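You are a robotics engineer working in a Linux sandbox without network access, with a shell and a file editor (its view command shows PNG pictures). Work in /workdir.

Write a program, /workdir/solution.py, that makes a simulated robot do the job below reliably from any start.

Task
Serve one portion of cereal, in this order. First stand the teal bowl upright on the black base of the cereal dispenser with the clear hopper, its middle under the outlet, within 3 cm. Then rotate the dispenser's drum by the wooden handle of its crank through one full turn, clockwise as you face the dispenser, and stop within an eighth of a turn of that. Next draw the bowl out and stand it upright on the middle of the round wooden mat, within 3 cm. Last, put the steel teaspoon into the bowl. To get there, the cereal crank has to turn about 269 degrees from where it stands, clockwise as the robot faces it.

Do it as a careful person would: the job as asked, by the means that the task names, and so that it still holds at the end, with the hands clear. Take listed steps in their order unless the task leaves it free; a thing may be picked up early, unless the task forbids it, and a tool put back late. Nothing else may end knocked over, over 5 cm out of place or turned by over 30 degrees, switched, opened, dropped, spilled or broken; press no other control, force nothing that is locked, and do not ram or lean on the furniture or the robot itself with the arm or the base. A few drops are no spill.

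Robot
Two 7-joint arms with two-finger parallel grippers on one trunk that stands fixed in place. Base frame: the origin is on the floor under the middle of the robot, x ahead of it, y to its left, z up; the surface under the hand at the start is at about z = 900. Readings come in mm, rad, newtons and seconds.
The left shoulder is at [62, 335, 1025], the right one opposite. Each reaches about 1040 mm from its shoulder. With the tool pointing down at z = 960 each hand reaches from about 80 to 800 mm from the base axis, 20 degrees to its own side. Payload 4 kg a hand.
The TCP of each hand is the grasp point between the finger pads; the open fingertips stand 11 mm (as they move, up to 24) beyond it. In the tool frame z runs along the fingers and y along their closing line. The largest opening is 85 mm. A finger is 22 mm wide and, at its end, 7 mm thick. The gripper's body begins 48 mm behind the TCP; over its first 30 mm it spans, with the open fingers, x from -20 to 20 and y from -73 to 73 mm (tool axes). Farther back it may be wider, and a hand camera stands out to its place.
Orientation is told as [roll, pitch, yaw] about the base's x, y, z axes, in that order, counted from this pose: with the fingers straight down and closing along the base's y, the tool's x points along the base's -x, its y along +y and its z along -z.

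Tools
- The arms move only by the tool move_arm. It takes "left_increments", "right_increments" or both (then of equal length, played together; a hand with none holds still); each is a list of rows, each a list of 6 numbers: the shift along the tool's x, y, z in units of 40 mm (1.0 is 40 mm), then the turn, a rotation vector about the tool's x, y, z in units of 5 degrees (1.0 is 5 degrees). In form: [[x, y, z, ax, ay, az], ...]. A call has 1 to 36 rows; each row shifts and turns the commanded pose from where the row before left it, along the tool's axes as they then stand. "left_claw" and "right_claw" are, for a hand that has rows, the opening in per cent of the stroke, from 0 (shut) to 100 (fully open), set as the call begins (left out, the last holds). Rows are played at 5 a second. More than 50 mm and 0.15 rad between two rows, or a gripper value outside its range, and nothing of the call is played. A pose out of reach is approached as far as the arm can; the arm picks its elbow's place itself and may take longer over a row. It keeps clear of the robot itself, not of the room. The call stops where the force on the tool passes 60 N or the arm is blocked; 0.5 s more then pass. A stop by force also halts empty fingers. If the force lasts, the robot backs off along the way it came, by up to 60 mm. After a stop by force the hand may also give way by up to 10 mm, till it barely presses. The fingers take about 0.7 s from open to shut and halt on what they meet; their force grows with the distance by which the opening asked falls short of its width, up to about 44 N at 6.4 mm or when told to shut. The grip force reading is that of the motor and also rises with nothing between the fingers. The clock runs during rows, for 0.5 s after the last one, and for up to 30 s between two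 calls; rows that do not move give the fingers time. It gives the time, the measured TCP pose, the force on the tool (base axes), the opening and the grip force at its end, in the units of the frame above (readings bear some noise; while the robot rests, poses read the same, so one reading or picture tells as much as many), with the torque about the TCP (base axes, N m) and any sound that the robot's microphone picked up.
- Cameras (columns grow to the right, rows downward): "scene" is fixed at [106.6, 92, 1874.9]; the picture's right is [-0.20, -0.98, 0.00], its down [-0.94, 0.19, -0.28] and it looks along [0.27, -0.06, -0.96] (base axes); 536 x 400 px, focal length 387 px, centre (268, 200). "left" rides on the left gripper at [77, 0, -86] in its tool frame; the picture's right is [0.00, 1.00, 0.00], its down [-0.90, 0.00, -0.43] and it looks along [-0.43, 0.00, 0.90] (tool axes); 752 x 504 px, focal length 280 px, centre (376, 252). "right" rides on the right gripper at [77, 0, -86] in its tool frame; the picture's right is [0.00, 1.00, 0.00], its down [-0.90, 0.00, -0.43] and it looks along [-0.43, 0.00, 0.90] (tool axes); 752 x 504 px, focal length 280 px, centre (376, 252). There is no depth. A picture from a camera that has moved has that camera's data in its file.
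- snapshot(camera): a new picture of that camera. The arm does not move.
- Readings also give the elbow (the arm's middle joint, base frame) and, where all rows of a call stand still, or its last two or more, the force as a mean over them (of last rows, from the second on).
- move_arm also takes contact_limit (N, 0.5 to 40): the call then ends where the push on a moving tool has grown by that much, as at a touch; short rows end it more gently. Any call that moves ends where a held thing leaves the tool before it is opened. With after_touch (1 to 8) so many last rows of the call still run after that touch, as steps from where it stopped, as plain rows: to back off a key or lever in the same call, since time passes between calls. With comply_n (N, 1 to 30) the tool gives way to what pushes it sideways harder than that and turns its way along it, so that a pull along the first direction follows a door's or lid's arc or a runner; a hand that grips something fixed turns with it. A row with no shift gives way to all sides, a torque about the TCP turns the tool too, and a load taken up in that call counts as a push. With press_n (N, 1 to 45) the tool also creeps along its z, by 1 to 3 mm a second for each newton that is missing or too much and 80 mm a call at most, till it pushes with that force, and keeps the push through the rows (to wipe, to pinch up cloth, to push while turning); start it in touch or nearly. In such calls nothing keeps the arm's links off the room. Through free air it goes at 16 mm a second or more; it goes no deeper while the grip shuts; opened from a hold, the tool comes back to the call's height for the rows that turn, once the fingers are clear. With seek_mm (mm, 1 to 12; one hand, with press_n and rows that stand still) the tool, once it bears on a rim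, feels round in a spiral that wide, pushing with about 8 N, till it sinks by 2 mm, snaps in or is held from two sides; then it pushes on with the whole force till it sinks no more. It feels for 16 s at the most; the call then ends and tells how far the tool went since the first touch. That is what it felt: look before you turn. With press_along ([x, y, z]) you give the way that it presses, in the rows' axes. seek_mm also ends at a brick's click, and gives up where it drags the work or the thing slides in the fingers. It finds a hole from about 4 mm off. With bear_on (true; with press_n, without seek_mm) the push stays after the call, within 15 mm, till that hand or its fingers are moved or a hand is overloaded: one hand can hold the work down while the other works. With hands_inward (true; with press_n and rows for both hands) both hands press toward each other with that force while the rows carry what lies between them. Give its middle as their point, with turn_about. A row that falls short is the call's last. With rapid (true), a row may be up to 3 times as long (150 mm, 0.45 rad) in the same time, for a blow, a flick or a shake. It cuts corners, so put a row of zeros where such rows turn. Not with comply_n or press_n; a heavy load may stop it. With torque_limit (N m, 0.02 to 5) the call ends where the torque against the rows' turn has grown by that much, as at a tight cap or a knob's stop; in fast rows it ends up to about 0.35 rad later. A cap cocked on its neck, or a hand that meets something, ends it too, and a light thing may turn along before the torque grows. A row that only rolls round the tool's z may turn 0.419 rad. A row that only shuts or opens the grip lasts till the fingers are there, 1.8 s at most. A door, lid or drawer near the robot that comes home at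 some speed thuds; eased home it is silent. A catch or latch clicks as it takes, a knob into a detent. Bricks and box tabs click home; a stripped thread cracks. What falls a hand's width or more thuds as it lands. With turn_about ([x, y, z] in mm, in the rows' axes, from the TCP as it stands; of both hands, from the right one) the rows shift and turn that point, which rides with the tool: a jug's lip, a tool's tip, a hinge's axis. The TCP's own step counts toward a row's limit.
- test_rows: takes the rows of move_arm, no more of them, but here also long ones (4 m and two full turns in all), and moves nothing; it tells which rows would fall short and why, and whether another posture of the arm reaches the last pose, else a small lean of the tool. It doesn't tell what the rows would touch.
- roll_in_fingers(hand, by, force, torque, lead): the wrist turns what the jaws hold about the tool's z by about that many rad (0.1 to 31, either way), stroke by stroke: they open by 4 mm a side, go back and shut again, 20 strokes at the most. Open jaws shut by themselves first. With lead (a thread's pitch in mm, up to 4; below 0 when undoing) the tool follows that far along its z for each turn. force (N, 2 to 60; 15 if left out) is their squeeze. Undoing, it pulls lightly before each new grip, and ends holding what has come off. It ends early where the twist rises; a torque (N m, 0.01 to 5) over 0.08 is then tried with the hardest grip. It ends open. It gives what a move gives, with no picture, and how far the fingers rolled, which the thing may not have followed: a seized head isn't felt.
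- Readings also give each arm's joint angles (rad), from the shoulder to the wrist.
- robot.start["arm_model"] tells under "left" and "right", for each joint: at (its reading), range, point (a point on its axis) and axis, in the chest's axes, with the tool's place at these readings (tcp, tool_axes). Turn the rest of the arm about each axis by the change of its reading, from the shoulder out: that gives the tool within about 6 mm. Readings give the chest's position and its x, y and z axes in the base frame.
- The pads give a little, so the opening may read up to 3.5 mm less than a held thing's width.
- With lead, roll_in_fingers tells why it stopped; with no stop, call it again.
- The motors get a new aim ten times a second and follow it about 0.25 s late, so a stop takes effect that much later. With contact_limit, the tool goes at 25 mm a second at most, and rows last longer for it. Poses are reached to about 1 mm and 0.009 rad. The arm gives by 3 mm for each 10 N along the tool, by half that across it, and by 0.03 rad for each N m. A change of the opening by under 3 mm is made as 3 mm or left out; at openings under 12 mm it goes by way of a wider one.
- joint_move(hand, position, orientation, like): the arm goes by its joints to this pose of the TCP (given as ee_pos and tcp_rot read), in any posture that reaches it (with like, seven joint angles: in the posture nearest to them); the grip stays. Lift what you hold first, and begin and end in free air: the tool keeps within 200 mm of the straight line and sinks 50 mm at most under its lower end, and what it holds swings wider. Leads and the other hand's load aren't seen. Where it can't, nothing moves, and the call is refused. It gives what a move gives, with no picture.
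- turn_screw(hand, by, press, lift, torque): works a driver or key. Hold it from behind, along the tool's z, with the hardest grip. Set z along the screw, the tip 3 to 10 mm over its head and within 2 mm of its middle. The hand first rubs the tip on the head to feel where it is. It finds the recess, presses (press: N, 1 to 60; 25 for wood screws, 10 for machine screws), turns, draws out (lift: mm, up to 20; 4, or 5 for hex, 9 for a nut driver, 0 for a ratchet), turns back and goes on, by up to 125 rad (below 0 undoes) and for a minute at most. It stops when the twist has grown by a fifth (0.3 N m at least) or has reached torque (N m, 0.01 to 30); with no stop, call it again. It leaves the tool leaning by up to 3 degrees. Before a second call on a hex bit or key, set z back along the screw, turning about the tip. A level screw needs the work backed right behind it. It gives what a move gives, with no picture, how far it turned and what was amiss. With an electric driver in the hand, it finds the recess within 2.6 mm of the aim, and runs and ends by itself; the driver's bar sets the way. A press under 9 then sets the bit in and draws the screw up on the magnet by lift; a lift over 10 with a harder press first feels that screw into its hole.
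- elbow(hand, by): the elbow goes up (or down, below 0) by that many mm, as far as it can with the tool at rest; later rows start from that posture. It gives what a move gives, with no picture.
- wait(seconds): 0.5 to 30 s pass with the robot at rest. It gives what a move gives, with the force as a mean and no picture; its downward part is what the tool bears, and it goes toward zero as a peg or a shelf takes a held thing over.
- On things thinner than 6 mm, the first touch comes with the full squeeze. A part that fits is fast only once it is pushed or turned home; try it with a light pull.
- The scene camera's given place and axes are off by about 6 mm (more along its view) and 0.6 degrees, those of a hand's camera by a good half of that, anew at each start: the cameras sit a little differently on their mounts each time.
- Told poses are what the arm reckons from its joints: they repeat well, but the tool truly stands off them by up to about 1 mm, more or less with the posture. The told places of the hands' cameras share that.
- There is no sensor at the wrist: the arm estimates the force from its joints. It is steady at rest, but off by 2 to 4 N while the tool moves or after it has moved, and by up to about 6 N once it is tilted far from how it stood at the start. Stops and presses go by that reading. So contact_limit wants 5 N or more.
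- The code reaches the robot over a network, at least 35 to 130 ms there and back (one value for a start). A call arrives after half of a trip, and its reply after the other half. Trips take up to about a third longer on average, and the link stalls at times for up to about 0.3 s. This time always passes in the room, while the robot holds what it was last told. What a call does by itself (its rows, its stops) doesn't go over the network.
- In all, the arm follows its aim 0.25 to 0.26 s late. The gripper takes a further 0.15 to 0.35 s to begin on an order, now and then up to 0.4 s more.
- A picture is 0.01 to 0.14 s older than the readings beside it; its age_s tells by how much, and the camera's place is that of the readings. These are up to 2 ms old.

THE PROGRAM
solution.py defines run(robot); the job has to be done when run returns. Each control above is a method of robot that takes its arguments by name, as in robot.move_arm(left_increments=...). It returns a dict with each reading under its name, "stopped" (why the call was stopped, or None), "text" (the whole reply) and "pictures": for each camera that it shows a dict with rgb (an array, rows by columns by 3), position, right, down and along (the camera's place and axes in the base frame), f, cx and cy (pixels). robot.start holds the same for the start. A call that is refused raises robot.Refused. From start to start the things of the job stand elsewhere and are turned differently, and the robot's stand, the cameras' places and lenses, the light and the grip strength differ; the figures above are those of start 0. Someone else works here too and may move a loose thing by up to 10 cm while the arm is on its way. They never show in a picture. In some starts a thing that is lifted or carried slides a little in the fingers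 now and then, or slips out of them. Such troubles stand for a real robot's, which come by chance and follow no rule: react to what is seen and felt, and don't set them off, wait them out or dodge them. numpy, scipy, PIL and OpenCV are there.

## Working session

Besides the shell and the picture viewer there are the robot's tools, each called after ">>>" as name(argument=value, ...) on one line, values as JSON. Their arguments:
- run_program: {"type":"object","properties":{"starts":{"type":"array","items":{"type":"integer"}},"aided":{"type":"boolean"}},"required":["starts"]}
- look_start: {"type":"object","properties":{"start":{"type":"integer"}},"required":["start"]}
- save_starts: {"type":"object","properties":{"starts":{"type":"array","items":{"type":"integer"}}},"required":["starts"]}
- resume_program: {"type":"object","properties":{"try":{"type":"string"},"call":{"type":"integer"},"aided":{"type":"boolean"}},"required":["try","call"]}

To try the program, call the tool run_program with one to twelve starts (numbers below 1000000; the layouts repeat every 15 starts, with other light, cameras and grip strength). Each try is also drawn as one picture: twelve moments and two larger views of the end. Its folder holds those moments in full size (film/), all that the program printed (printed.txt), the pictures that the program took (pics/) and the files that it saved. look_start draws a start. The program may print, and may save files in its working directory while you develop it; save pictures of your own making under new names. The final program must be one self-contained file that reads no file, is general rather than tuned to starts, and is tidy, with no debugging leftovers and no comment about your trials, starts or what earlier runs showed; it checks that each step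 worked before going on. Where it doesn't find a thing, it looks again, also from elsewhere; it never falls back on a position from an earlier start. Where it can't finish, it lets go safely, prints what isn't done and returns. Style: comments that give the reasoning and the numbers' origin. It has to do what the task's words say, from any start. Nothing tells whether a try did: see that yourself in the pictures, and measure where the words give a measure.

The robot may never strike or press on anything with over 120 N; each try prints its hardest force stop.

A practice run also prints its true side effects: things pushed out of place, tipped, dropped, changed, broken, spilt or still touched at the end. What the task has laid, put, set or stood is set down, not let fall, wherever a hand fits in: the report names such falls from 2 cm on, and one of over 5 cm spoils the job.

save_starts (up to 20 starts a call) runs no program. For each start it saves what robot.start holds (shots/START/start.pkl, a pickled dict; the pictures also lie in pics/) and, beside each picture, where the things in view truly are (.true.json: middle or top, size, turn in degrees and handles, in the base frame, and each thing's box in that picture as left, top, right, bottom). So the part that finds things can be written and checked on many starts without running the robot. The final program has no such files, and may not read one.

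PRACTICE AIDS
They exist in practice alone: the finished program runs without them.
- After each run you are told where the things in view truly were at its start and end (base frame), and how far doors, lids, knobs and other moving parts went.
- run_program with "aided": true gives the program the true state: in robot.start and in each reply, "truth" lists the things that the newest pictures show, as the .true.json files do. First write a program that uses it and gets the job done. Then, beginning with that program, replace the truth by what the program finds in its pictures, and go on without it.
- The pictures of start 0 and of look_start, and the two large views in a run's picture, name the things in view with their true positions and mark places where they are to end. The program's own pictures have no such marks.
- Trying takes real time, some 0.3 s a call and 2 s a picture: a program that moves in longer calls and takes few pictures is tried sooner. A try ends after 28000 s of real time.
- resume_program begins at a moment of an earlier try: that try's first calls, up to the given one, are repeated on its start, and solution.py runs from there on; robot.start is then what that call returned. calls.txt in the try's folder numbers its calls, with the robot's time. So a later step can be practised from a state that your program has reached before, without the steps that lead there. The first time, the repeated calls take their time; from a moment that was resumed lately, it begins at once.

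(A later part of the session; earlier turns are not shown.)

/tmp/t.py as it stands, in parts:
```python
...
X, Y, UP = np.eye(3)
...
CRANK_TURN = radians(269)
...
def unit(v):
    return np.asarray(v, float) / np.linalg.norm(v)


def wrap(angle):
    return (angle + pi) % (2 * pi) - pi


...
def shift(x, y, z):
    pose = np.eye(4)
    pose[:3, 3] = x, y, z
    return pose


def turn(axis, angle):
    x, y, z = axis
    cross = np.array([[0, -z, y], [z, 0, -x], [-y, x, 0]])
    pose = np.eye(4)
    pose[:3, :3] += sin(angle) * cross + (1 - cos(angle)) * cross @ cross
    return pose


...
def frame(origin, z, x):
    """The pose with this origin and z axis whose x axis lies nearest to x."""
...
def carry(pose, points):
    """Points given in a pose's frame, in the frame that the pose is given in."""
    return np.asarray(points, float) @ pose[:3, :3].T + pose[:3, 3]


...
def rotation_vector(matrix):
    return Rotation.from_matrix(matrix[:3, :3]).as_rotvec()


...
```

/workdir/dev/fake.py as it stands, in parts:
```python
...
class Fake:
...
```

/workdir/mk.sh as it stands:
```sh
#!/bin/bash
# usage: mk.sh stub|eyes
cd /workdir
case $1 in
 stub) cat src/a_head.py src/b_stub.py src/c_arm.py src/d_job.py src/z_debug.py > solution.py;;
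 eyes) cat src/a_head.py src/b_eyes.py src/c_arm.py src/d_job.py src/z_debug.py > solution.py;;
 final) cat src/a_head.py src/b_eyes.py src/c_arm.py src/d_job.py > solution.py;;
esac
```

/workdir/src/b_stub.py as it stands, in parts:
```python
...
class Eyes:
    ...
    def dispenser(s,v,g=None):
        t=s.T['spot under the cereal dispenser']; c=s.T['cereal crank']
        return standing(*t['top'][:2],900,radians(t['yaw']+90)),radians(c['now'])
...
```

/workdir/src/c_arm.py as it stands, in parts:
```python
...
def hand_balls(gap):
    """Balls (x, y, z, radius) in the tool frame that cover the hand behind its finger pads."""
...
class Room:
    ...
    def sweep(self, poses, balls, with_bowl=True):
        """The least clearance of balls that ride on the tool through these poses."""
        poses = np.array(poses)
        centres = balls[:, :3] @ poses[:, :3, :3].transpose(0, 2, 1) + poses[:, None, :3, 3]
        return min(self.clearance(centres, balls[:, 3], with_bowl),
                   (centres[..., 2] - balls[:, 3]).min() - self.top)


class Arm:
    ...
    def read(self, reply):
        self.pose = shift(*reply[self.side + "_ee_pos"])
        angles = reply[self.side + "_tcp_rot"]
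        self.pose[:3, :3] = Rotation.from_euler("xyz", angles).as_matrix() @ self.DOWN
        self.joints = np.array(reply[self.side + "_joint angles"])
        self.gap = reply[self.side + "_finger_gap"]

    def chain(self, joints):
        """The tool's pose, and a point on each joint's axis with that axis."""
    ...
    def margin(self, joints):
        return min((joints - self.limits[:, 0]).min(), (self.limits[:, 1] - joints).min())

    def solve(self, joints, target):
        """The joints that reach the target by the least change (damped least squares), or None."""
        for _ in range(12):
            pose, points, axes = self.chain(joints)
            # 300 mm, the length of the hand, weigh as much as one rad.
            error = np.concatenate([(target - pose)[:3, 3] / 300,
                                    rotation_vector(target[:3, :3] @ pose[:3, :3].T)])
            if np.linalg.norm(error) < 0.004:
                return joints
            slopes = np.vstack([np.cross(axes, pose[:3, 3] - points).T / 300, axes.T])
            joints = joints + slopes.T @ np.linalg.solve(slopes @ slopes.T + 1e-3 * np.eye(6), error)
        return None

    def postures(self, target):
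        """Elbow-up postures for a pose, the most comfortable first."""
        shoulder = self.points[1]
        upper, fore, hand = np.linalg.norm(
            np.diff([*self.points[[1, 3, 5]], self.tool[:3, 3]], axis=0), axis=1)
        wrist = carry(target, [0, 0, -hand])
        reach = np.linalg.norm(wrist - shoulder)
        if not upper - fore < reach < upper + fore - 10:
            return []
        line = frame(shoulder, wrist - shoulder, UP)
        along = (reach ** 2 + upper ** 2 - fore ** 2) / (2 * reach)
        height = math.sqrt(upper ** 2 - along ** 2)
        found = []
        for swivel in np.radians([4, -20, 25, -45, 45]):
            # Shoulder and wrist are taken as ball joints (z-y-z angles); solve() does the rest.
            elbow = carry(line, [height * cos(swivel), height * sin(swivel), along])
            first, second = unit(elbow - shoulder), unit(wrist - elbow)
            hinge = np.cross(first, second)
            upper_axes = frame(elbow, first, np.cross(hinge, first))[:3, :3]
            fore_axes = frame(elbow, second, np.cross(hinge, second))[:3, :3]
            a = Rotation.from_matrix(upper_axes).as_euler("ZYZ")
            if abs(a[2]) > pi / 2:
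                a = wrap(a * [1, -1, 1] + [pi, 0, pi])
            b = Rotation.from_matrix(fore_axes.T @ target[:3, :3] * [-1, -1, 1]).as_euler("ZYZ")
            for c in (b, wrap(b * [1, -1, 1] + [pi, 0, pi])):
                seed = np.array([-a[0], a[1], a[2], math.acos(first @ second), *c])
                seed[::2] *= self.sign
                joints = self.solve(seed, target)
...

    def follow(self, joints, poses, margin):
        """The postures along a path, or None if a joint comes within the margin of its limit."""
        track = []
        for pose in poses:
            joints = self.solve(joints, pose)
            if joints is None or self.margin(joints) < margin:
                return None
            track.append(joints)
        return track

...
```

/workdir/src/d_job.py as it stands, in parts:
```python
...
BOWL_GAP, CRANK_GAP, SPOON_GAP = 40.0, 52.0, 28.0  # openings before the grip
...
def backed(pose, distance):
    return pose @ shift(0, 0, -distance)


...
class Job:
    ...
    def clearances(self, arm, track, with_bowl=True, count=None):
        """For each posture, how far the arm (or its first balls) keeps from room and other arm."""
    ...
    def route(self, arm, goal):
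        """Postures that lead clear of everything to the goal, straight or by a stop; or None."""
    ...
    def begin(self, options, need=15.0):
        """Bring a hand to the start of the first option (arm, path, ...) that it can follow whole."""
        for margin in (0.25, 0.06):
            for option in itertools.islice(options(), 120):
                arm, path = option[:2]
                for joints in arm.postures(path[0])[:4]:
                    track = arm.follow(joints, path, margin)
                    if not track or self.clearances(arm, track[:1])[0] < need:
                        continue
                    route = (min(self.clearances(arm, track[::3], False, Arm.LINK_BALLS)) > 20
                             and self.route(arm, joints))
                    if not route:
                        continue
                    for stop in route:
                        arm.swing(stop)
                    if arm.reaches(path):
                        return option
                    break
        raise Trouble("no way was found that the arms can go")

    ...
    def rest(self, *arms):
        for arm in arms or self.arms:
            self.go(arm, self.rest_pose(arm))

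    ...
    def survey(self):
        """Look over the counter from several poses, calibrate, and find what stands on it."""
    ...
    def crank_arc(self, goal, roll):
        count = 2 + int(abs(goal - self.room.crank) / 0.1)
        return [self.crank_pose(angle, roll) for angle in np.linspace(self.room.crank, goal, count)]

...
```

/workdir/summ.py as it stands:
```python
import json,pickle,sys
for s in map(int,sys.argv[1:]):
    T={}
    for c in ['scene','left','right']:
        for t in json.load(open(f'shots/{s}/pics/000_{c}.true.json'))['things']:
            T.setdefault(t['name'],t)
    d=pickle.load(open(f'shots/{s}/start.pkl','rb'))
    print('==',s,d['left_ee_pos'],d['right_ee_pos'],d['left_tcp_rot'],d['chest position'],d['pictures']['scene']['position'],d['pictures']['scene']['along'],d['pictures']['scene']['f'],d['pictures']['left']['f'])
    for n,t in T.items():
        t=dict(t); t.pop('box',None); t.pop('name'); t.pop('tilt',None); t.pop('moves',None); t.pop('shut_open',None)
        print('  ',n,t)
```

```bash
cd /workdir; python3 summ.py 0 6 7 | cut -c1-330; cat dev/lib1.py | head -50; ls runs/004_start13; head -60 runs/004_start13/printed.txt | cut -c1-200
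```

```text
== 0 [329.5, 181.0, 1234.8] [359.8, -109.9, 1174.2] [0.0, 0.0, 0.0] [0.2, -0.1, 1024.8] [ 106.6   92.  1874.9] [ 0.2715 -0.0561 -0.9608] 386.9 280.3
   cereal bowl {'centre': [310.0, 65.0, 930.0], 'size': [144.0, 144.0, 59.0], 'yaw': 164.0, 'foot_top_z': [900.0, 959.0]}
   spot under the cereal dispenser {'top': [609.0, 20.0, 912.0], 'size': [30.0, 30.0], 'yaw': -90.0}
   cereal crank {'centre': [537.0, 1.0, 1063.0], 'handles': [[521.0, -6.0, 1062.0]], 'axis': [1.0, 0.0, 0.0], 'pivot': [569.0, 20.0, 1063.0], 'now': 91.2}
   trivet {'centre': [304.0, 263.0, 905.0], 'size': [150.0, 150.0, 10.0], 'yaw': -12.0, 'foot_top_z': [900.0, 910.0]}
   teaspoon {'centre': [372.0, -154.0, 903.0], 'size': [128.0, 26.0, 6.0], 'yaw': -178.0, 'foot_top_z': [900.0, 906.0]}
   crock spigot {'centre': [419.0, -300.0, 1128.0], 'handles': [[419.0, -300.0, 1138.0]], 'axis': [0.0, -1.0, 0.0], 'pivot': [420.0, -300.0, 1107.0], 'now': 0.0}
   water crock {'centre': [549.0, -300.0, 1078.0], 'size': [220.0, 282.0, 363.0], 'yaw': -90.0, 'foot_top_z': [897.0, 1260.0]}
   dish brush {'centre': [289.0, -320.0, 920.0], 'size': [250.0, 50.0, 39.0], 'yaw': 90.0, 'foot_top_z': [900.0, 939.0], 'handles': [[290.0, -385.0, 913.0]]}
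   sandwich press switch {'centre': [439.0, 270.0, 928.0], 'handles': [[437.0, 270.0, 921.0]], 'axis': [0.0, -1.0, 0.0], 'pivot': [441.0, 270.0, 928.0], 'now': -7.0}
   cereal dispenser {'centre': [627.0, 20.0, 1080.0], 'size': [180.0, 215.0, 360.0], 'yaw': -90.0, 'foot_top_z': [900.0, 1260.0]}
   sandwich press plate {'centre': [553.0, 380.0, 993.0], 'handles': [[393.0, 380.0, 985.0]], 'axis': [0.0, 1.0, 0.0], 'pivot': [694.0, 380.0, 971.0], 'now': -0.0}
   water cupboard drawer {'centre': [409.0, -178.0, 771.0], 'handles': [[165.0, -178.0, 790.0]], 'axis': [-1.0, 0.0, 0.0], 'now': 0.0}
   sandwich press {'centre': [576.0, 380.0, 934.0], 'size': [300.0, 263.0, 67.0], 'yaw': -90.0, 'foot_top_z': [900.0, 967.0]}
== 6 [365.2, 90.7, 1173.7] [312.7, -208.9, 1225.1] [0.0, 0.0, 0.0] [-0.1, 0.0, 1024.7] [ 675.   245.1 1874.7] [-0.1162 -0.3139 -0.9423] 424.4 280.3
   cereal bowl {'centre': [576.0, 21.0, 930.0], 'size': [144.0, 144.0, 59.0], 'yaw': -47.0, 'foot_top_z': [900.0, 959.0]}
   spot under the cereal dispenser {'top': [783.0, -151.0, 912.0], 'size': [30.0, 30.0], 'yaw': -135.0}
   cereal crank {'centre': [719.0, -113.0, 1063.0], 'handles': [[702.0, -107.0, 1062.0]], 'axis': [0.71, -0.71, 0.0], 'pivot': [754.0, -122.0, 1063.0], 'now': 91.2}
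   trivet {'centre': [711.0, 136.0, 905.0], 'size': [150.0, 150.0, 10.0], 'yaw': -39.0, 'foot_top_z': [900.0, 910.0]}
   teaspoon {'centre': [517.0, -137.0, 903.0], 'size': [128.0, 26.0, 6.0], 'yaw': 31.0, 'foot_top_z': [900.0, 906.0]}
   crock spigot {'centre': [508.0, -226.0, 1128.0], 'handles': [[508.0, -226.0, 1138.0]], 'axis': [-0.71, -0.71, 0.0], 'pivot': [509.0, -226.0, 1107.0], 'now': 0.0}
   dish brush {'centre': [316.0, -165.0, 920.0], 'size': [250.0, 50.0, 39.0], 'yaw': 45.0, 'foot_top_z': [900.0, 939.0], 'handles': [[271.0, -211.0, 913.0]]}
   water crock {'centre': [600.0, -318.0, 1078.0], 'size': [220.0, 282.0, 363.0], 'yaw': -135.0, 'foot_top_z': [897.0, 1260.0]}
== 7 [371.6, 58.2, 1174.1] [399.9, -227.1, 1174.2] [0.0, 0.0, 0.0] [0.1, -0.2, 1024.8] [ 727.4  299.2 2252.1] [-0.2533 -0.2229 -0.9413] 549.5 280.3
   cereal bowl {'centre': [356.0, 48.0, 930.0], 'size': [144.0, 144.0, 59.0], 'yaw': 0.0, 'foot_top_z': [900.0, 959.0]}
   spot under the cereal dispenser {'top': [660.0, -146.0, 912.0], 'size': [30.0, 30.0], 'yaw': -90.0}
   cereal crank {'centre': [588.0, -164.0, 1063.0], 'handles': [[572.0, -172.0, 1062.0]], 'axis': [1.0, 0.0, 0.0], 'pivot': [620.0, -146.0, 1063.0], 'now': 91.2}
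   trivet {'centre': [399.0, 274.0, 905.0], 'size': [150.0, 150.0, 10.0], 'yaw': -78.0, 'foot_top_z': [900.0, 910.0]}
   teaspoon {'centre': [328.0, -206.0, 903.0], 'size': [128.0, 26.0, 6.0], 'yaw': 79.0, 'foot_top_z': [900.0, 906.0]}
   sandwich press switch {'centre': [539.0, 70.0, 928.0], 'handles': [[537.0, 70.0, 921.0]], 'axis': [0.0, -1.0, 0.0], 'pivot': [540.0, 70.0, 928.0], 'now': -7.0}
   crock spigot {'centre': [519.0, -500.0, 1128.0], 'handles': [[519.0, -500.0, 1138.0]], 'axis': [0.0, -1.0, 0.0], 'pivot': [520.0, -500.0, 1107.0], 'now': 0.0}
   cereal dispenser {'centre': [678.0, -146.0, 1080.0], 'size': [180.0, 215.0, 360.0], 'yaw': -90.0, 'foot_top_z': [900.0, 1260.0]}
   dish brush {'centre': [340.0, -486.0, 920.0], 'size': [250.0, 50.0, 39.0], 'yaw': 90.0, 'foot_top_z': [900.0, 939.0], 'handles': [[341.0, -551.0, 913.0]]}
   sandwich press plate {'centre': [653.0, 180.0, 993.0], 'handles': [[492.0, 180.0, 985.0]], 'axis': [0.0, 1.0, 0.0], 'pivot': [793.0, 180.0, 971.0], 'now': -0.0}
   water crock {'centre': [649.0, -500.0, 1078.0], 'size': [220.0, 282.0, 363.0], 'yaw': -90.0, 'foot_top_z': [897.0, 1260.0]}
   sandwich press {'centre': [676.0, 180.0, 934.0], 'size': [300.0, 263.0, 67.0], 'yaw': -90.0, 'foot_top_z': [900.0, 967.0]}
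   measuring beaker {'centre': [380.0, 414.0, 948.0], 'size': [68.0, 65.0, 95.0], 'yaw': 90.0, 'foot_top_z': [900.0, 995.0]}
   water cupboard drawer {'centre': [509.0, -377.0, 771.0], 'handles': [[265.0, -377.0, 790.0]], 'axis': [-1.0, 0.0, 0.0], 'now': 0.0}
UPPER,FORE,HAND=420.8,314.4,309.5
LIM=np.array([3.054,2.199,3.054,2.531,3.054,2.042,3.054])
def postures(side,p,R,n=72):
    sg=1 if side=='left' else -1
    S=np.array([60,330*sg,1024.7]); W=np.asarray(p,float)-HAND*R[:,2]
    d=np.linalg.norm(W-S)
    if d>UPPER+FORE-2 or d<245: return np.zeros((0,7)),np.zeros((0,3))
    a=(W-S)/d; up=unit(np.array([0,0,1.])-a*a[2]); sd=np.cross(a,up)
    l=(d*d+UPPER**2-FORE**2)/(2*d); r=math.sqrt(UPPER**2-l*l)
    psi=np.linspace(-math.pi,math.pi,n,endpoint=False)
    E=S+a*l+r*(np.cos(psi)[:,None]*up+np.sin(psi)[:,None]*sd)
    z=(E-S)/UPPER; f=(W-E)/FORE; y=np.cross(z,f); y/=np.linalg.norm(y,axis=1)[:,None]
    q4=math.acos(np.clip(z[0]@f[0],-1,1))
    Ru=np.stack([np.cross(y,z),y,z],2); Rf=np.stack([np.cross(y,f),y,f],2)
    s=Rot.from_matrix(Ru).as_euler('ZYZ'); w=Rot.from_matrix(Rf.transpose(0,2,1)@(R@np.diag([-1.,-1,1]))).as_euler('ZYZ')
    out=[]
    fl=lambda e: np.column_stack([e[:,0]+math.pi,-e[:,1],e[:,2]+math.pi])
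    for ss in (s,fl(s)):
        for ww in (w,fl(w)):
            q=np.column_stack([-sg*ss[:,0],ss[:,1],sg*ss[:,2],np.full(n,q4),sg*ww[:,0],ww[:,1],sg*ww[:,2]])
            out.append((q+math.pi)%(2*math.pi)-math.pi)
    return np.vstack(out),np.vstack([E]*4)
def best_posture(side,p,R,q0,margin=0.15):
    Q,E=postures(side,p,R)
    m=(LIM-abs(Q)).min(1) if len(Q) else np.zeros(0)
    ok=(m>margin)&(E[:,2]>1150)&(E[:,1]*(1 if side=='left' else -1)>100)
    if not ok.any(): return None
    c=np.abs(Q-q0).sum(1)*0.3-np.minimum(m,0.6)*3-E[:,2]/200
    c[~ok]=1e9
    return Q[c.argmin()]
def jm(A,p,R):
    q=best_posture(A.side,p,R,A.q)
    if q is None: print('no posture',A.side,p); return False
    try:
        r=A.r.joint_move(hand=A.side,position=[float(v) for v in p],orientation=R2rpy(R),like=q.tolist())
    except A.r.Refused as e:
        print('refused',e); return False
    A.S['last']=r; print('like',q.round(2)); A.show(r,p); return True
def cam_pose(eye,target,toolside):
    """tool pose for camera at eye, target 15 deg off axis in the free part; toolside: where the tool's axis lies from the camera"""
    d=unit(np.asarray(target,float)-eye); x=-unit(np.asarray(toolside,float)-d*(d@np.asarray(toolside,float)))
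    a=math.radians(10); z=d*math.cos(a)+x*math.sin(a); R=axes(z,x)
    return np.asarray(eye,float)-R@np.array([77,0,-86.]),R
calls.txt
film
film.png
log.txt
pics
printed.txt
solution.py
```

View /workdir/start0/pics/000_scene.png

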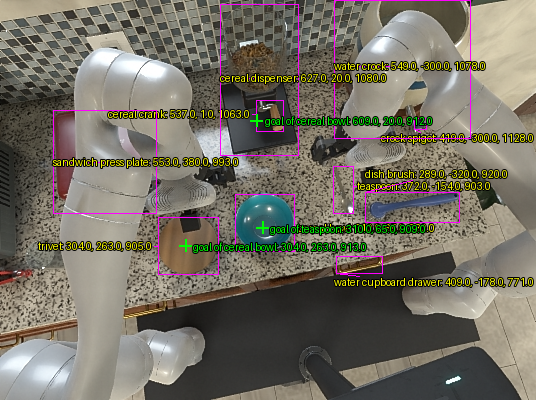

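```bash
cd /workdir; cat > dev/dbg1.py <<'E'
import sys; N=sys.argv[1:]; sys.argv=sys.argv[:1]
exec(open('/workdir/dev/fake.py').read()); globals().update({k:v for k,v in G.items() if not k.startswith('__')})
for n in map(int,N):
    j=Job(Fake(n)); j.survey(); room=j.room; j.rest(); room.bowl=carry(room.dispenser,[0,0,12]); print('==',n,room.dispenser[:2,3])
    for arm in j.arms:
      for off in (0,-45,45,90,180,135,225,270):
        roll=radians(off); arc=j.crank_arc(room.crank+CRANK_TURN,roll); ends=backed(arc[0],90),backed(arc[-1],90)
        sw=room.sweep(arc + list(ends), hand_balls(CRANK_GAP)[hand_balls(0)[:, 2] < -30])
        path=[ends[0], backed(arc[0], 45), *arc[::2], arc[-1], ends[1]]
        out=[]
        for q in arm.postures(path[0]):
            t=arm.follow(q,path,-1)
            if t is None: out.append('x'); continue
            t=np.array(t); m=np.minimum(t-arm.limits[:,0],arm.limits[:,1]-t).min(0)
            out.append('q%d:%.2f c%.0f l%.0f r%d'%(m.argmin()+1,m.min(),j.clearances(arm,t[:1])[0],min(j.clearances(arm,t[::3],False,16)),bool(j.route(arm,q))))
        print(arm.side,off,round(sw),out)
E
python3 dev/dbg1.py 0 4
```

```text
== 0 [609.  20.]
left 0 27 ['x', 'q7:-0.34 c47 l-18 r1', 'x', 'q5:0.13 c-27 l-50 r1', 'x', 'q7:-0.40 c52 l56 r1', 'x', 'q5:-0.72 c-50 l-50 r1']
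left -45 22 ['x', 'x', 'q4:0.22 c47 l-18 r1', 'q7:-0.49 c-50 l-50 r1', 'x', 'q5:0.13 c-27 l-50 r1', 'q6:0.17 c52 l56 r1', 'q5:-0.72 c-50 l-50 r1']
left 45 22 ['x', 'x', 'q5:0.13 c-27 l-50 r1', 'x', 'x', 'x', 'q5:-0.72 c-50 l-50 r1', 'x']
left 90 22 ['x', 'q7:-0.59 c-27 l-50 r1', 'x', 'q5:-0.72 c-50 l-50 r1', 'q7:0.21 c47 l-18 r0', 'q6:0.17 c52 l56 r1', 'q7:0.09 c-27 l-50 r1', 'q7:-0.05 c-50 l-50 r1']
left 180 27 ['x', 'x', 'x', 'q7:-0.34 c47 l-18 r0', 'x', 'q4:0.21 c-27 l-50 r1', 'q7:-0.40 c52 l56 r1', 'q4:0.21 c-50 l-50 r1']
left 135 22 ['x', 'x', 'x', 'q5:-0.72 c-50 l-50 r1', 'q4:0.22 c47 l-18 r0', 'q4:0.21 c-27 l-50 r1', 'q6:0.17 c52 l56 r1', 'q4:0.21 c-50 l-50 r1']
left 225 22 ['x', 'x', 'x', 'x', 'q7:0.20 c-27 l-50 r1', 'x', 'q4:0.21 c-50 l-50 r1', 'x']
left 270 22 ['x', 'q7:-0.58 c-27 l-50 r1', 'q4:0.21 c-50 l-50 r1', 'x', 'q7:0.21 c47 l-18 r1', 'q6:0.17 c52 l56 r1', 'q7:0.09 c-27 l-50 r1', 'q5:-0.72 c-50 l-50 r1']
right 0 27 ['q6:0.06 c52 l56 r0', 'q4:0.26 c-9 l-9 r0', 'x', 'q7:0.24 c-50 l-50 r1', 'x', 'x']
right -45 22 ['q6:0.06 c52 l56 r0', 'q4:0.26 c-9 l-9 r0', 'x', 'x', 'q4:0.25 c-50 l-50 r1', 'x']
right 45 22 ['q7:-0.38 c52 l56 r0', 'q7:-0.47 c-9 l-9 r0', 'x', 'q7:-0.55 c-50 l-50 r1', 'x', 'x']
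right 90 22 ['x', 'x', 'x', 'x', 'x']
right 180 27 ['q6:0.06 c52 l56 r0', 'x', 'q4:0.26 c-9 l-9 r0', 'x', 'q7:0.24 c-50 l-50 r1', 'x']
right 135 22 ['x', 'q6:0.06 c52 l56 r0', 'x', 'q4:0.26 c-9 l-9 r0', 'q4:0.25 c-50 l-50 r1', 'x']
right 225 22 ['q7:-0.39 c52 l56 r0', 'q7:-0.48 c-9 l-9 r0', 'x', 'q7:-0.55 c-50 l-50 r1', 'x', 'x']
right 270 22 ['x', 'x', 'x', 'x', 'x']
== 4 [710. -84.]
left 0 27 ['x', 'q7:-0.54 c52 l-36 r1', 'x', 'q7:-0.60 c-2 l-49 r1', 'x', 'q7:-0.61 c52 l69 r1', 'x', 'q5:0.33 c-50 l-50 r1']
left -45 22 ['x', 'x', 'q7:0.24 c52 l-36 r1', 'x', 'x', 'q7:0.18 c-2 l-49 r1', 'q7:0.17 c52 l69 r1', 'q5:0.33 c-50 l-50 r1']
left 45 22 ['x', 'x', 'x', 'q7:0.09 c-50 l-50 r1', 'x', 'x', 'x']
left 90 22 ['x', 'x', 'q7:-0.69 c-50 l-50 r1', 'x', 'q7:0.47 c52 l-37 r1', 'q6:0.36 c52 l69 r1', 'q7:0.39 c-2 l-48 r1', 'q7:0.34 c-50 l-50 r1']
left 180 27 ['x', 'x', 'q7:-0.54 c52 l-37 r1', 'x', 'x', 'q7:-0.61 c-2 l-48 r1', 'q7:-0.61 c52 l69 r1', 'q4:0.63 c-50 l-50 r1']
left 135 22 ['x', 'x', 'x', 'x', 'q7:0.24 c52 l-37 r1', 'q7:0.18 c-2 l-48 r1', 'q7:0.18 c52 l69 r1', 'q4:0.63 c-50 l-50 r1']
left 225 22 ['x', 'x', 'x', 'x', 'q7:0.11 c-50 l-50 r1', 'x', 'x']
left 270 22 ['x', 'x', 'q7:-0.67 c-50 l-50 r1', 'q7:0.47 c52 l-36 r1', 'x', 'q6:0.36 c52 l69 r1', 'q7:0.40 c-2 l-49 r1', 'q5:0.33 c-50 l-50 r1']
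right 0 27 []
right -45 22 []
right 45 22 []
right 90 22 []
right 180 27 []
right 135 22 []
right 225 22 []
right 270 22 []
```

```bash
cd /workdir; cut -c1-260 runs/004_start13/log.txt | head -90; sed -n '/^def run/,$p' runs/004_start13/solution.py
```

```text
right t 3.8 want [ 330 -300 1200] pos [329.8, -300.6, 1199.7] rot [-0.026, -0.733, 0.773] F [2.0, -1.0, -1.3] M [0.15, 0.27, 0.03] gap 85.3 0.1 q [-1.389, 1.025, -2.735, 1.895, 0.778, 1.531, 2.737] stop None [] None
left t 6.7 want [ 297.7   33.2 1041.7] pos [298.0, 33.9, 1041.8] rot [-0.695, 0.001, 0.958] F [1.5, -0.8, 1.3] M [0.39, 0.44, 0.08] gap 42.4 0.0 q [0.241, -0.234, -0.724, 2.26, 0.225, 0.415, 1.004] stop None [] None
    cereal bowl [388.0, -30.0, 930.0] 0 [900.0, 959.0] None
    cereal crank [588.0, -39.0, 1063.0] None None 91.2
    cereal dispenser [678.0, -20.0, 1080.0] 0 [900.0, 1260.0] None
    teaspoon [457.0, -213.0, 903.0] 0 [900.0, 906.0] None
left t 9.4 want [329.3  11.1 955.7] pos [329.3, 10.7, 955.0] rot [-0.702, -0.002, 0.958] F [1.3, -1.6, 1.1] M [0.16, 0.45, -0.06] gap 42.4 0.0 q [-1.138, -0.225, -1.988, 2.375, 0.52, -0.002, 0.731] stop None [] None
    cereal bowl [388.0, -30.0, 930.0] 0 [900.0, 959.0] None
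    cereal crank [588.0, -39.0, 1063.0] None None 91.2
    cereal dispenser [678.0, -20.0, 1080.0] 0 [900.0, 1260.0] None
    teaspoon [457.0, -213.0, 903.0] 0 [900.0, 906.0] None
left t 11.5 want [329.3  11.1 955.7] pos [329.4, 11.1, 955.9] rot [-0.693, 0.0, 0.963] F [0.5, -1.9, 1.7] M [0.46, 0.52, 0.1] gap 2.7 30.5 q [-1.145, -0.216, -2.002, 2.367, 0.517, 0.021, 0.73] stop None [] None
    cereal bowl [389.0, -32.0, 945.0] 15 [892.0, 997.0] None
    cereal crank [588.0, -39.0, 1063.0] None None 91.2
    cereal dispenser [678.0, -20.0, 1080.0] 0 [900.0, 1260.0] None
    teaspoon [457.0, -213.0, 903.0] 0 [900.0, 906.0] None
left t 13.5 want [329.3  11.1 975.7] pos [328.3, 11.5, 975.9] rot [-0.703, -0.002, 0.958] F [-0.2, -1.8, -2.4] M [0.41, 0.28, 0.09] gap 2.7 30.4 q [-0.956, -0.169, -1.841, 2.337, 0.543, 0.099, 0.714] stop None [] None
    cereal bowl [388.0, -33.0, 966.0] 16 [913.0, 1019.0] None
    cereal crank [588.0, -39.0, 1063.0] None None 91.2
    cereal dispenser [678.0, -20.0, 1080.0] 0 [900.0, 1260.0] None
    teaspoon [457.0, -213.0, 903.0] 0 [900.0, 906.0] None
left t 18.4 want [601.3  21.1 975.7] pos [602.4, 21.8, 975.0] rot [-0.696, 0.0, 0.965] F [0.4, -0.3, -1.3] M [0.29, 0.55, -0.1] gap 2.7 30.6 q [-2.512, -0.452, -2.845, 1.791, -0.878, 0.333, 2.525] stop None [] None
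    cereal bowl [662.0, -22.0, 964.0] 15 [911.0, 1017.0] None
    cereal crank [588.0, -39.0, 1063.0] None None 91.2
    cereal dispenser [678.0, -20.0, 1080.0] 0 [900.0, 1260.0] None
    teaspoon [457.0, -213.0, 903.0] 0 [900.0, 906.0] None
left t 20.8 want [601.3  21.1 952.7] pos [601.8, 20.8, 959.2] rot [-0.702, -0.002, 0.958] F [1.3, -0.3, 1.2] M [0.37, 0.47, -0.02] gap 2.7 30.7 q [-2.461, -0.485, -2.77, 1.815, -1.094, 0.337, 2.733] stop stopped in row 8 (left hand): the force on the tool chan
    cereal bowl [661.0, -23.0, 949.0] 16 [895.0, 1002.0] None
    cereal crank [588.0, -39.0, 1063.0] None None 91.2
    cereal dispenser [678.0, -20.0, 1080.0] 0 [900.0, 1260.0] None
    teaspoon [457.0, -213.0, 903.0] 0 [900.0, 906.0] None
left t 22.9 want [601.8  20.8 959.2] pos [601.8, 20.7, 958.9] rot [-0.695, 0.009, 0.958] F [2.3, -1.2, 2.6] M [0.4, 0.42, -0.06] gap 34.0 0.6 q [-2.459, -0.487, -2.761, 1.808, -1.084, 0.358, 2.717] stop None [] None
    cereal bowl [667.0, -25.0, 942.0] 1 [911.0, 974.0] None
    cereal crank [588.0, -39.0, 1063.0] None None 91.3
    cereal dispenser [677.0, -20.0, 1080.0] 0 [900.0, 1260.0] None
    teaspoon [457.0, -213.0, 903.0] 0 [900.0, 906.0] None
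left t 25.6 want [ 475.5   89.1 1077.2] pos [474.4, 89.5, 1076.4] rot [-0.7, -0.002, 0.958] F [1.9, 0.0, 0.2] M [0.07, 0.33, -0.13] gap 34.0 0.0 q [-1.983, -0.01, -2.363, 1.998, -0.344, 0.473, 2.054] stop None [] None
    cereal bowl [664.0, -25.0, 942.0] 0 [912.0, 971.0] None
    cereal crank [588.0, -39.0, 1063.0] None None 91.3
    cereal dispenser [677.0, -20.0, 1080.0] 0 [900.0, 1260.0] None
    teaspoon [457.0, -213.0, 903.0] 0 [900.0, 906.0] None
left t 27.6 want [ 400  250 1150] pos [400.0, 249.3, 1150.8] rot [-0.7, -0.002, 0.965] F [-0.9, -2.4, 0.6] M [0.39, 0.09, 0.06] gap 34.0 0.1 q [-2.187, 0.461, -2.443, 1.993, 0.054, 0.846, 1.943] stop None [] None
right t 34.9 want [ 458.   -46.  1062.5] pos [459.0, -46.4, 1062.6] rot [-1.574, 0.415, 1.568] F [-2.1, 1.2, 0.2] M [-0.1, 0.04, -0.39] gap 51.2 0.1 q [-1.513, -0.675, -2.543, 2.335, 1.946, 1.157, 2.049] stop None [] None
    cereal bowl [664.0, -25.0, 942.0] 0 [912.0, 971.0] None
    cereal crank [588.0, -39.0, 1063.0] None None 91.3
    cereal dispenser [677.0, -20.0, 1080.0] 0 [900.0, 1260.0] None
    teaspoon [457.0, -213.0, 903.0] 0 [900.0, 906.0] None
right t 37.0 want [ 558.   -46.  1062.5] pos [557.6, -45.8, 1062.7] rot [-1.573, 0.415, 1.567] F [0.1, 2.3, -0.2] M [-0.25, 0.09, -0.53] gap 51.2 0.1 q [-1.759, -0.726, -2.496, 2.196, 2.199, 1.051, 1.991] stop None [] None
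    cereal bowl [664.0, -25.0, 942.0] 0 [912.0, 971.0] None
    cereal crank [588.0, -39.0, 1063.0] None None 91.3
    cereal dispenser [677.0, -20.0, 1080.0] 0 [900.0, 1260.0] None
    teaspoon [457.0, -213.0, 903.0] 0 [900.0, 906.0] None
right t 39.1 want [ 558.   -46.  1062.5] pos [557.5, -45.9, 1062.8] rot [-1.566, 0.412, 1.578] F [-0.4, 2.3, 1.8] M [-0.11, 0.03, -0.57] gap 19.9 20.4 q [-1.761, -0.717, -2.494, 2.201, 2.213, 1.047, 1.984] stop None [] None
right t 41.2 want [ 558.   -42.2 1049.5] pos [557.6, -41.8, 1049.6] rot [-1.574, -0.106, 1.572] F [-2.2, 5.1, 3.8] M [-0.11, -0.08, -0.55] gap 19.9 20.0 q [-1.829, -0.738, -2.602, 2.194, 2.192, 1.124, 1.477] stop None [] None
    cereal bowl [664.0, -25.0, 942.0] 0 [912.0, 971.0] None
    cereal crank [588.0, -36.0, 1053.0] None None 122.4
    cereal dispenser [678.0, -20.0, 1080.0] 0 [900.0, 1260.0] None
    teaspoon [457.0, -213.0, 903.0] 0 [900.0, 906.0] None
right t 43.5 want [ 558.   -32.5 1040.2] pos [557.9, -32.0, 1040.7] rot [-1.571, -0.63, 1.569] F [-4.7, 3.6, 4.4] M [-0.26, -0.02, -0.32] gap 19.9 19.9 q [-1.799, -0.775, -2.583, 2.166, 2.161, 1.101, 0.949] stop None [] None
    cereal bowl [664.0, -25.0, 942.0] 0 [912.0, 971.0] None
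    cereal crank [588.0, -29.0, 1047.0] None None 152.1
    cereal dispenser [678.0, -20.0, 1080.0] 0 [900.0, 1260.0] None
    teaspoon [457.0, -213.0, 903.0] 0 [900.0, 906.0] None
right t 45.7 want [ 558.   -19.5 1037. ] pos [557.7, -19.8, 1037.3] rot [-1.581, -1.156, 1.585] F [-2.8, 3.8, 3.2] M [-0.23, -0.39, -0.29] gap 19.9 20.3 q [-1.806, -0.787, -2.611, 2.138, 2.142, 1.114, 0.445] stop None [] None
    cereal bowl [664.0, -25.0, 942.0] 0 [912.0, 971.0] None
    cereal crank [588.0, -20.0, 1044.0] None None 180.5
    cereal dispenser [678.0, -20.0, 1080.0] 0 [900.0, 1260.0] None
    teaspoon [457.0, -213.0, 903.0] 0 [900.0, 906.0] None
right t 47.9 want [ 558.    -6.5 1040.8] pos [557.6, -7.8, 1039.5] rot [1.513, -1.466, -1.516] F [-6.4, 1.7, 2.7] M [-0.2, -0.28, -0.38] gap 19.9 19.9 q [-1.768, -0.789, -2.583, 2.096, 2.093, 1.063, -0.026] stop None [] None
    cereal bowl [664.0, -25.0, 942.0] 0 [912.0, 971.0] None
    cereal crank [588.0, -12.0, 1046.0] None None 207.0
    cereal dispenser [678.0, -20.0, 1080.0] 0 [900.0, 1260.0] None
    teaspoon [457.0, -213.0, 903.0] 0 [900.0, 906.0] None
right t 50.2 want [ 558.     2.8 1050.5] pos [557.7, 2.7, 1048.6] rot [1.569, -0.936, -1.571] F [-4.8, 3.0, 0.1] M [-0.34, -0.23, -0.59] gap 19.9 20.2 q [-1.763, -0.775, -2.594, 2.066, 2.066, 1.059, -0.504] stop None [] None
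    cereal bowl [664.0, -25.0, 942.0] 0 [912.0, 971.0] None
    cereal crank [588.0, -4.0, 1053.0] None None 236.8
    cereal dispenser [678.0, -20.0, 1080.0] 0 [900.0, 1260.0] None
    teaspoon [457.0, -213.0, 903.0] 0 [900.0, 906.0] None
right t 52.4 want [ 558.     6.  1063.5] pos [557.9, 7.2, 1061.6] rot [1.566, -0.415, -1.569] F [-5.3, 4.3, -0.9] M [-0.07, -0.2, -0.75] gap 19.9 19.8 q [-1.773, -0.735, -2.618, 2.053, 2.054, 1.058, -0.963] stop None [] None
    cereal bowl [664.0, -25.0, 942.0] 0 [912.0, 971.0] None
    cereal crank [588.0, -1.0, 1062.0] None None 266.3
    cereal dispenser [678.0, -20.0, 1080.0] 0 [900.0, 1260.0] None
    teaspoon [457.0, -213.0, 903.0] 0 [900.0, 906.0] None
right t 54.7 want [ 558.     2.2 1076.5] pos [557.7, 4.6, 1075.3] rot [1.569, 0.109, -1.565] F [-2.1, 6.2, -3.3] M [0.02, 0.04, -0.47] gap 19.9 20.0 q [-1.768, -0.7, -2.604, 2.059, 2.065, 1.045, -1.468] stop None [] None
    cereal bowl [664.0, -25.0, 942.0] 0 [912.0, 971.0] None
    cereal crank [588.0, -3.0, 1071.0] None None 296.4
    cereal dispenser [678.0, -20.0, 1080.0] 0 [900.0, 1260.0] None
    teaspoon [457.0, -213.0, 903.0] 0 [900.0, 906.0] None
right t 56.9 want [ 558.    -7.5 1085.8] pos [557.7, -6.9, 1086.1] rot [1.567, 0.63, -1.569] F [-3.7, 5.8, -3.9] M [-0.02, 0.1, -0.34] gap 19.9 20.1 q [-1.794, -0.656, -2.627, 2.084, 2.086, 1.061, -1.972] stop None [] None
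    cereal bowl [665.0, -26.0, 942.0] 0 [912.0, 971.0] None
def run(robot):
    S={'last':robot.start}
    L=Arm(robot,'left',S); Rr=Arm(robot,'right',S)
    def snap(*cams):
        for c in cams: r=robot.snapshot(camera=c)
        r=robot.snapshot(camera='scene') if 0 else r
        for n in ('cereal bowl','cereal crank','cereal dispenser','teaspoon'):
            t=truth(r,n)
            if t: log('   ',n,t['centre'],t.get('tilt'),t.get('foot_top_z'),t.get('now'))
        return r
    T=robot.start
    spot=np.array(truth(T,'spot under the cereal dispenser')['top']); piv=np.array(truth(T,'cereal crank')['pivot'])
    p,R=cam_pose([300,-300,1150],[500,0,950],[0,0,1]); 
    Rr.go([([330,-300,1200],axes([0.5,0.45,-0.75],[-.5,-.5,-1]))],hold=2)
    c=np.array(truth(T,'cereal bowl')['centre']); c[2]=900
    p,R=rimpose(c,35,40)
    L.go([(p-60*R[:,2]+40*UP,R)],claw=50,hold=2)
    c=np.array(truth(snap('left'),'cereal bowl')['centre']); c[2]=900
    p,R=rimpose(c,35,40)
    L.go([(p-60*R[:,2],R),(p,R)],step=20,hold=2); snap('left','right')
    L.go([(p,R)],claw=0,hold=6); snap('left','right')
    L.go([(p+20*UP,R)],step=10,hold=4); snap('left','right')
    p2,R=rimpose(spot,35,40)
    L.go([(p2+8*UP,R)],step=20,hold=4); snap('left','right')
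    L.go([(p2-15*UP,R)],step=3,contact_limit=5); snap('left','right')
    L.go([(L.p,R)],claw=40,hold=6); snap('left','right')
    L.go([(L.p-50*R[:,2],R),(L.p-50*R[:,2]+[-100,50,80],R)],step=20); snap('left')
    L.go([([400,250,1150],R)],hold=2)
    # crank
    def cp(a,back=0,off=25):
        a=math.radians(a); h=np.array([0,-math.sin(a),math.cos(a)]); b=a-math.radians(off)
        return piv+26*h+[-62-back,0,0],axes([1,0,0],[0,-math.sin(b),math.cos(b)])
    p,R=cp(91.2,100)
    Rh=axes([1,0,0],[0,0,-1])
    Rr.go([(p+[-30,0,40],Rh),(p,R)],claw=60,hold=2); snap('right')
    Rr.go([cp(91.2)],step=20,hold=2); snap('right','left')
    Rr.go([cp(91.2)],claw=22,hold=6)
    for a in np.arange(91.2,360,30):
        Rr.go([cp(a+k*5) for k in range(1,7)],hold=2); snap('left')
    Rr.go([(Rr.p,Rr.R)],claw=60,hold=4)
    Rr.go([cp(361,100)],hold=2); snap('right','left','scene')
```

```bash
cd /workdir; python3 - <<'E'
s=open('src/c_arm.py').read()
old=s[s.index("    def solve(self, joints, target):"):s.index("    def follow(self")]
new='''    def solve(self, joints, target):
        """Joints near these that reach the target (damped least squares), or None.

        Like the robot's own controller, it keeps the elbow from swivelling about the line from
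        shoulder to wrist.
        """
        for _ in range(12):
            pose, points, axes = self.chain(joints)
            # 300 mm, the length of the hand, weigh as much as one rad; the elbow a tenth of that.
            error = np.concatenate([(target - pose)[:3, 3] / 300,
                                    rotation_vector(target[:3, :3] @ pose[:3, :3].T), [0]])
            if np.linalg.norm(error) < 0.004:
                return joints
            sideways = unit(np.cross(points[5] - points[1], points[3] - points[1]))
            swivel = np.cross(axes, points[3] - points) @ sideways * (np.arange(7) < 3) / 3000
            slopes = np.vstack([np.cross(axes, pose[:3, 3] - points).T / 300, axes.T, swivel])
            joints = joints + np.linalg.solve(slopes.T @ slopes + 1e-3 * np.eye(7), slopes.T @ error)
        return None

    def postures(self, target):
        """Postures for a pose with the elbow up or outward, the most comfortable first."""
        shoulder = self.points[1]
        upper, fore, hand = np.linalg.norm(
            np.diff([*self.points[[1, 3, 5]], self.tool[:3, 3]], axis=0), axis=1)
        wrist = carry(target, [0, 0, -hand])
        reach = np.linalg.norm(wrist - shoulder)
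        if not upper - fore < reach < upper + fore - 10:
            return []
        line = frame(shoulder, wrist - shoulder, UP)
        along = (reach ** 2 + upper ** 2 - fore ** 2) / (2 * reach)
        height = math.sqrt(upper ** 2 - along ** 2)
        found = []
        for swivel in np.radians([-25, 4, 25, 45, 65]):
            # Shoulder and wrist are taken as ball joints (z-y-z angles), good to about 0.05 rad.
            elbow = carry(line, [height * cos(swivel), -self.sign * height * sin(swivel), along])
            first, second = unit(elbow - shoulder), unit(wrist - elbow)
            hinge = np.cross(first, second)
            upper_axes = frame(elbow, first, np.cross(hinge, first))[:3, :3]
            fore_axes = frame(elbow, second, np.cross(hinge, second))[:3, :3]
            ends = [Rotation.from_matrix(axes).as_euler("ZYZ")
                    for axes in (upper_axes, fore_axes.T @ target[:3, :3] * [-1, -1, 1])]
            for a, b in itertools.product(*((end, wrap(end * [1, -1, 1] + [pi, 0, pi])) for end in ends)):
                joints = np.array([-a[0], a[1], a[2], math.acos(first @ second), *b])
                joints[::2] *= self.sign
                if self.margin(joints) > 0.1:
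                    effort = 0.2 * abs(joints - self.joints).max() + 0.5 * abs(swivel) + 0.1 * abs(a[2])
                    found.append((effort - min(self.margin(joints), 0.5), joints))
        return [joints for _, joints in sorted(found, key=lambda item: item[0])]

'''
s=s.replace(old,new)
open('src/c_arm.py','w').write(s)
s=open('src/d_job.py').read()
s=s.replace('''                for joints in arm.postures(path[0])[:4]:
                    track = arm.follow(joints, path, margin)
''','''                for joints in arm.postures(path[0])[:10]:
                    track = arm.follow(joints, path, margin)
''').replace("and self.route(arm, joints))","and self.route(arm, track[0]))")
open('src/d_job.py','w').write(s)
E
./mk.sh stub; python3 - <<'E'
import sys; sys.argv=['x']
exec(open('/workdir/dev/fake.py').read()); globals().update({k:v for k,v in G.items() if not k.startswith('__')})
j=Job(Fake(0))
for a in j.arms:
    for q in a.postures(shift(500,a.sign*300,1000)@turn(Y,pi)): print(a.side,q.round(2),a.chain(q)[1][3].round(),a.chain(q)[0][:3,3].round())
E
python3 dev/dbg1.py 0 4 | cut -c1-250
```

```text
left [-0.52  0.47 -0.9   1.58  0.38  1.28  2.7 ] [ 218.  429. 1402.] [ 488.  294. 1005.]
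left [-0.69  0.66 -1.33  1.58  0.64  1.42  2.45] [ 248.  498. 1362.] [ 484.  295. 1008.]
left [ 2.45 -0.66  1.81  1.58  0.64  1.42  2.45] [ 263.  480. 1362.] [ 499.  277. 1008.]
left [ 2.62 -0.47  2.24  1.58  0.38  1.28  2.7 ] [ 229.  408. 1402.] [ 499.  273. 1005.]
left [-0.72  0.87 -1.63  1.58  0.86  1.61  2.24] [ 290.  547. 1302.] [ 483.  299. 1010.]
left [-0.52  0.47 -0.9   1.58 -2.76 -1.28 -0.44] [ 218.  429. 1402.] [ 488.  294. 1005.]
left [ 0.68  0.47  0.9   1.58  2.76 -1.28  0.28] [ 217.  214. 1398.] [507. 293. 996.]
left [ 2.42 -0.87  1.51  1.58  0.86  1.61  2.24] [ 306.  529. 1302.] [ 498.  281. 1010.]
left [-0.69  0.66 -1.33  1.58 -2.5  -1.42 -0.69] [ 248.  498. 1362.] [ 485.  296. 1008.]
left [ 2.45 -0.66  1.81  1.58 -2.5  -1.42 -0.69] [ 263.  480. 1362.] [ 500.  278. 1007.]
left [ 2.62 -0.47  2.24  1.58 -2.76 -1.28 -0.44] [ 229.  408. 1402.] [ 500.  274. 1004.]
left [-2.47 -0.47 -2.24  1.58  2.76 -1.28  0.28] [ 202.  196. 1398.] [492. 275. 995.]
left [ 2.42 -0.87  1.51  1.58 -2.28 -1.61 -0.9 ] [ 306.  529. 1302.] [ 499.  282. 1010.]
left [-0.72  0.87 -1.63  1.58 -2.28 -1.61 -0.9 ] [ 290.  547. 1302.] [ 483.  300. 1010.]
left [ 0.68  0.47  0.9   1.58 -0.38  1.28 -2.86] [ 217.  214. 1398.] [507. 292. 996.]
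left [-2.47 -0.47 -2.24  1.58 -0.38  1.28 -2.86] [ 202.  196. 1398.] [492. 274. 995.]
right [-0.52  0.47 -0.9   1.58  0.38  1.28  2.7 ] [ 217. -429. 1403.] [ 487. -294. 1005.]
right [-0.69  0.66 -1.33  1.58  0.64  1.42  2.45] [ 248. -499. 1362.] [ 484. -296. 1008.]
right [ 2.45 -0.66  1.81  1.58  0.64  1.42  2.45] [ 263. -481. 1362.] [ 499. -278. 1008.]
right [ 2.62 -0.47  2.24  1.58  0.38  1.28  2.7 ] [ 229. -409. 1403.] [ 499. -274. 1005.]
right [-0.52  0.47 -0.9   1.58 -2.76 -1.28 -0.44] [ 217. -429. 1403.] [ 487. -295. 1005.]
right [ 0.68  0.47  0.9   1.58  2.76 -1.28  0.28] [ 216. -214. 1398.] [ 506. -293.  995.]
right [-0.72  0.87 -1.63  1.58  0.86  1.61  2.24] [ 290. -548. 1303.] [ 482. -299. 1010.]
right [ 2.42 -0.87  1.51  1.58  0.86  1.61  2.24] [ 306. -530. 1302.] [ 498. -282. 1010.]
right [-0.69  0.66 -1.33  1.58 -2.5  -1.42 -0.69] [ 248. -499. 1362.] [ 484. -296. 1008.]
right [ 2.45 -0.66  1.81  1.58 -2.5  -1.42 -0.69] [ 263. -481. 1362.] [ 499. -278. 1008.]
right [ 2.62 -0.47  2.24  1.58 -2.76 -1.28 -0.44] [ 229. -409. 1403.] [ 499. -274. 1005.]
right [-2.46 -0.47 -2.24  1.58  2.76 -1.28  0.28] [ 202. -196. 1398.] [ 492. -275.  995.]
right [ 2.42 -0.87  1.51  1.58 -2.28 -1.61 -0.9 ] [ 306. -530. 1302.] [ 498. -282. 1010.]
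right [-0.72  0.87 -1.63  1.58 -2.28 -1.61 -0.9 ] [ 290. -548. 1303.] [ 483. -300. 1010.]
right [ 0.68  0.47  0.9   1.58 -0.38  1.28 -2.86] [ 216. -214. 1398.] [ 506. -293.  996.]
right [-2.46 -0.47 -2.24  1.58 -0.38  1.28 -2.86] [ 202. -196. 1398.] [ 492. -274.  995.]
== 0 [609.  20.]
left 0 27 ['x', 'q7:-0.40 c52 l51 r1', 'x', 'q7:-0.31 c-29 l-50 r1', 'x', 'q7:-0.30 c-35 l-50 r1']
left -45 22 ['x', 'x', 'q4:0.23 c52 l51 r1', 'x', 'q4:0.21 c-29 l-50 r1', 'q4:0.26 c-35 l-50 r1']
left 45 22 ['x', 'x', 'x', 'x', 'x', 'x']
left 90 22 ['x', 'x', 'x', 'q7:0.22 c52 l51 r0', 'q7:0.05 c-29 l-50 r1', 'q7:0.03 c-35 l-50 r1']
left 180 27 ['x', 'x', 'q7:-0.39 c52 l51 r0', 'x', 'q7:-0.31 c-29 l-50 r1', 'q7:-0.30 c-35 l-50 r1']
left 135 22 ['x', 'x', 'q4:0.23 c52 l51 r0', 'x', 'q4:0.21 c-29 l-50 r1', 'q4:0.26 c-35 l-50 r1']
left 225 22 ['x', 'x', 'x', 'x', 'x', 'x']
left 270 22 ['x', 'x', 'x', 'q7:0.22 c52 l51 r1', 'q7:0.05 c-29 l-50 r1', 'q7:0.03 c-35 l-50 r1']
right 0 27 ['q4:0.28 c52 l56 r0', 'q7:0.19 c-25 l-35 r1', 'x', 'q7:0.17 c-32 l-47 r1', 'x', 'x']
right -45 22 ['q4:0.28 c52 l56 r0', 'x', 'q4:0.26 c-25 l-35 r1', 'x', 'q4:0.29 c-32 l-47 r1', 'x']
right 45 22 ['q7:-0.45 c52 l56 r0', 'q7:-0.60 c-25 l-35 r1', 'x', 'q7:-0.61 c-32 l-47 r1', 'x', 'x']
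right 90 22 ['x', 'x', 'x', 'x', 'x', 'x']
right 180 27 ['q4:0.28 c52 l56 r0', 'x', 'q7:0.19 c-25 l-35 r1', 'x', 'q7:0.17 c-32 l-47 r1', 'x']
right 135 22 ['x', 'q4:0.28 c52 l56 r0', 'x', 'q4:0.26 c-25 l-35 r1', 'x', 'q4:0.29 c-32 l-47 r1']
right 225 22 ['q7:-0.45 c52 l56 r0', 'q7:-0.60 c-25 l-35 r1', 'x', 'q7:-0.62 c-32 l-47 r1', 'x', 'x']
right 270 22 ['x', 'x', 'x', 'x', 'x', 'x']
== 4 [710. -84.]
left 0 27 ['q7:-0.62 c52 l75 r1', 'x', 'x', 'q7:-0.54 c-5 l-50 r1', 'x', 'q7:-0.72 c52 l75 r1', 'q7:-0.53 c-20 l-50 r1', 'x', 'q7:-0.70 c52 l75 r0', 'x']
left -45 22 ['x', 'x', 'q7:0.17 c52 l75 r1', 'x', 'q7:0.25 c-5 l-50 r1', 'x', 'q7:0.06 c52 l75 r1', 'q7:0.25 c-20 l-50 r1', 'x', 'q3:0.01 c52 l75 r0']
left 45 22 ['x', 'x', 'x', 'x', 'x', 'x', 'x', 'x']
left 90 22 ['x', 'x', 'x', 'x', 'q7:0.50 c52 l75 r0', 'x', 'q7:0.37 c-5 l-50 r0', 'q6:0.30 c52 l75 r0', 'q7:0.36 c-20 l-50 r1', 'q3:0.00 c52 l75 r0']
left 180 27 ['x', 'x', 'q7:-0.61 c52 l75 r0', 'q7:-0.53 c-5 l-50 r0', 'x', 'x', 'q7:-0.53 c-20 l-50 r1', 'x', 'q7:-0.72 c52 l75 r0', 'q7:-0.70 c52 l75 r0']
left 135 22 ['x', 'x', 'q7:0.17 c52 l75 r0', 'x', 'x', 'q7:0.25 c-5 l-50 r0', 'x', 'q7:0.06 c52 l75 r0', 'q7:0.26 c-20 l-50 r1', 'q3:0.00 c52 l75 r0']
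left 225 22 ['x', 'x', 'x', 'x', 'x', 'x', 'x', 'x']
left 270 22 ['x', 'x', 'q7:0.50 c52 l75 r1', 'x', 'x', 'q7:0.38 c-5 l-50 r1', 'x', 'q6:0.30 c52 l75 r1', 'q7:0.36 c-20 l-50 r1', 'q3:0.01 c52 l75 r0']
right 0 27 []
right -45 22 []
right 45 22 []
right 90 22 []
right 180 27 []
right 135 22 []
right 225 22 []
right 270 22 []
```

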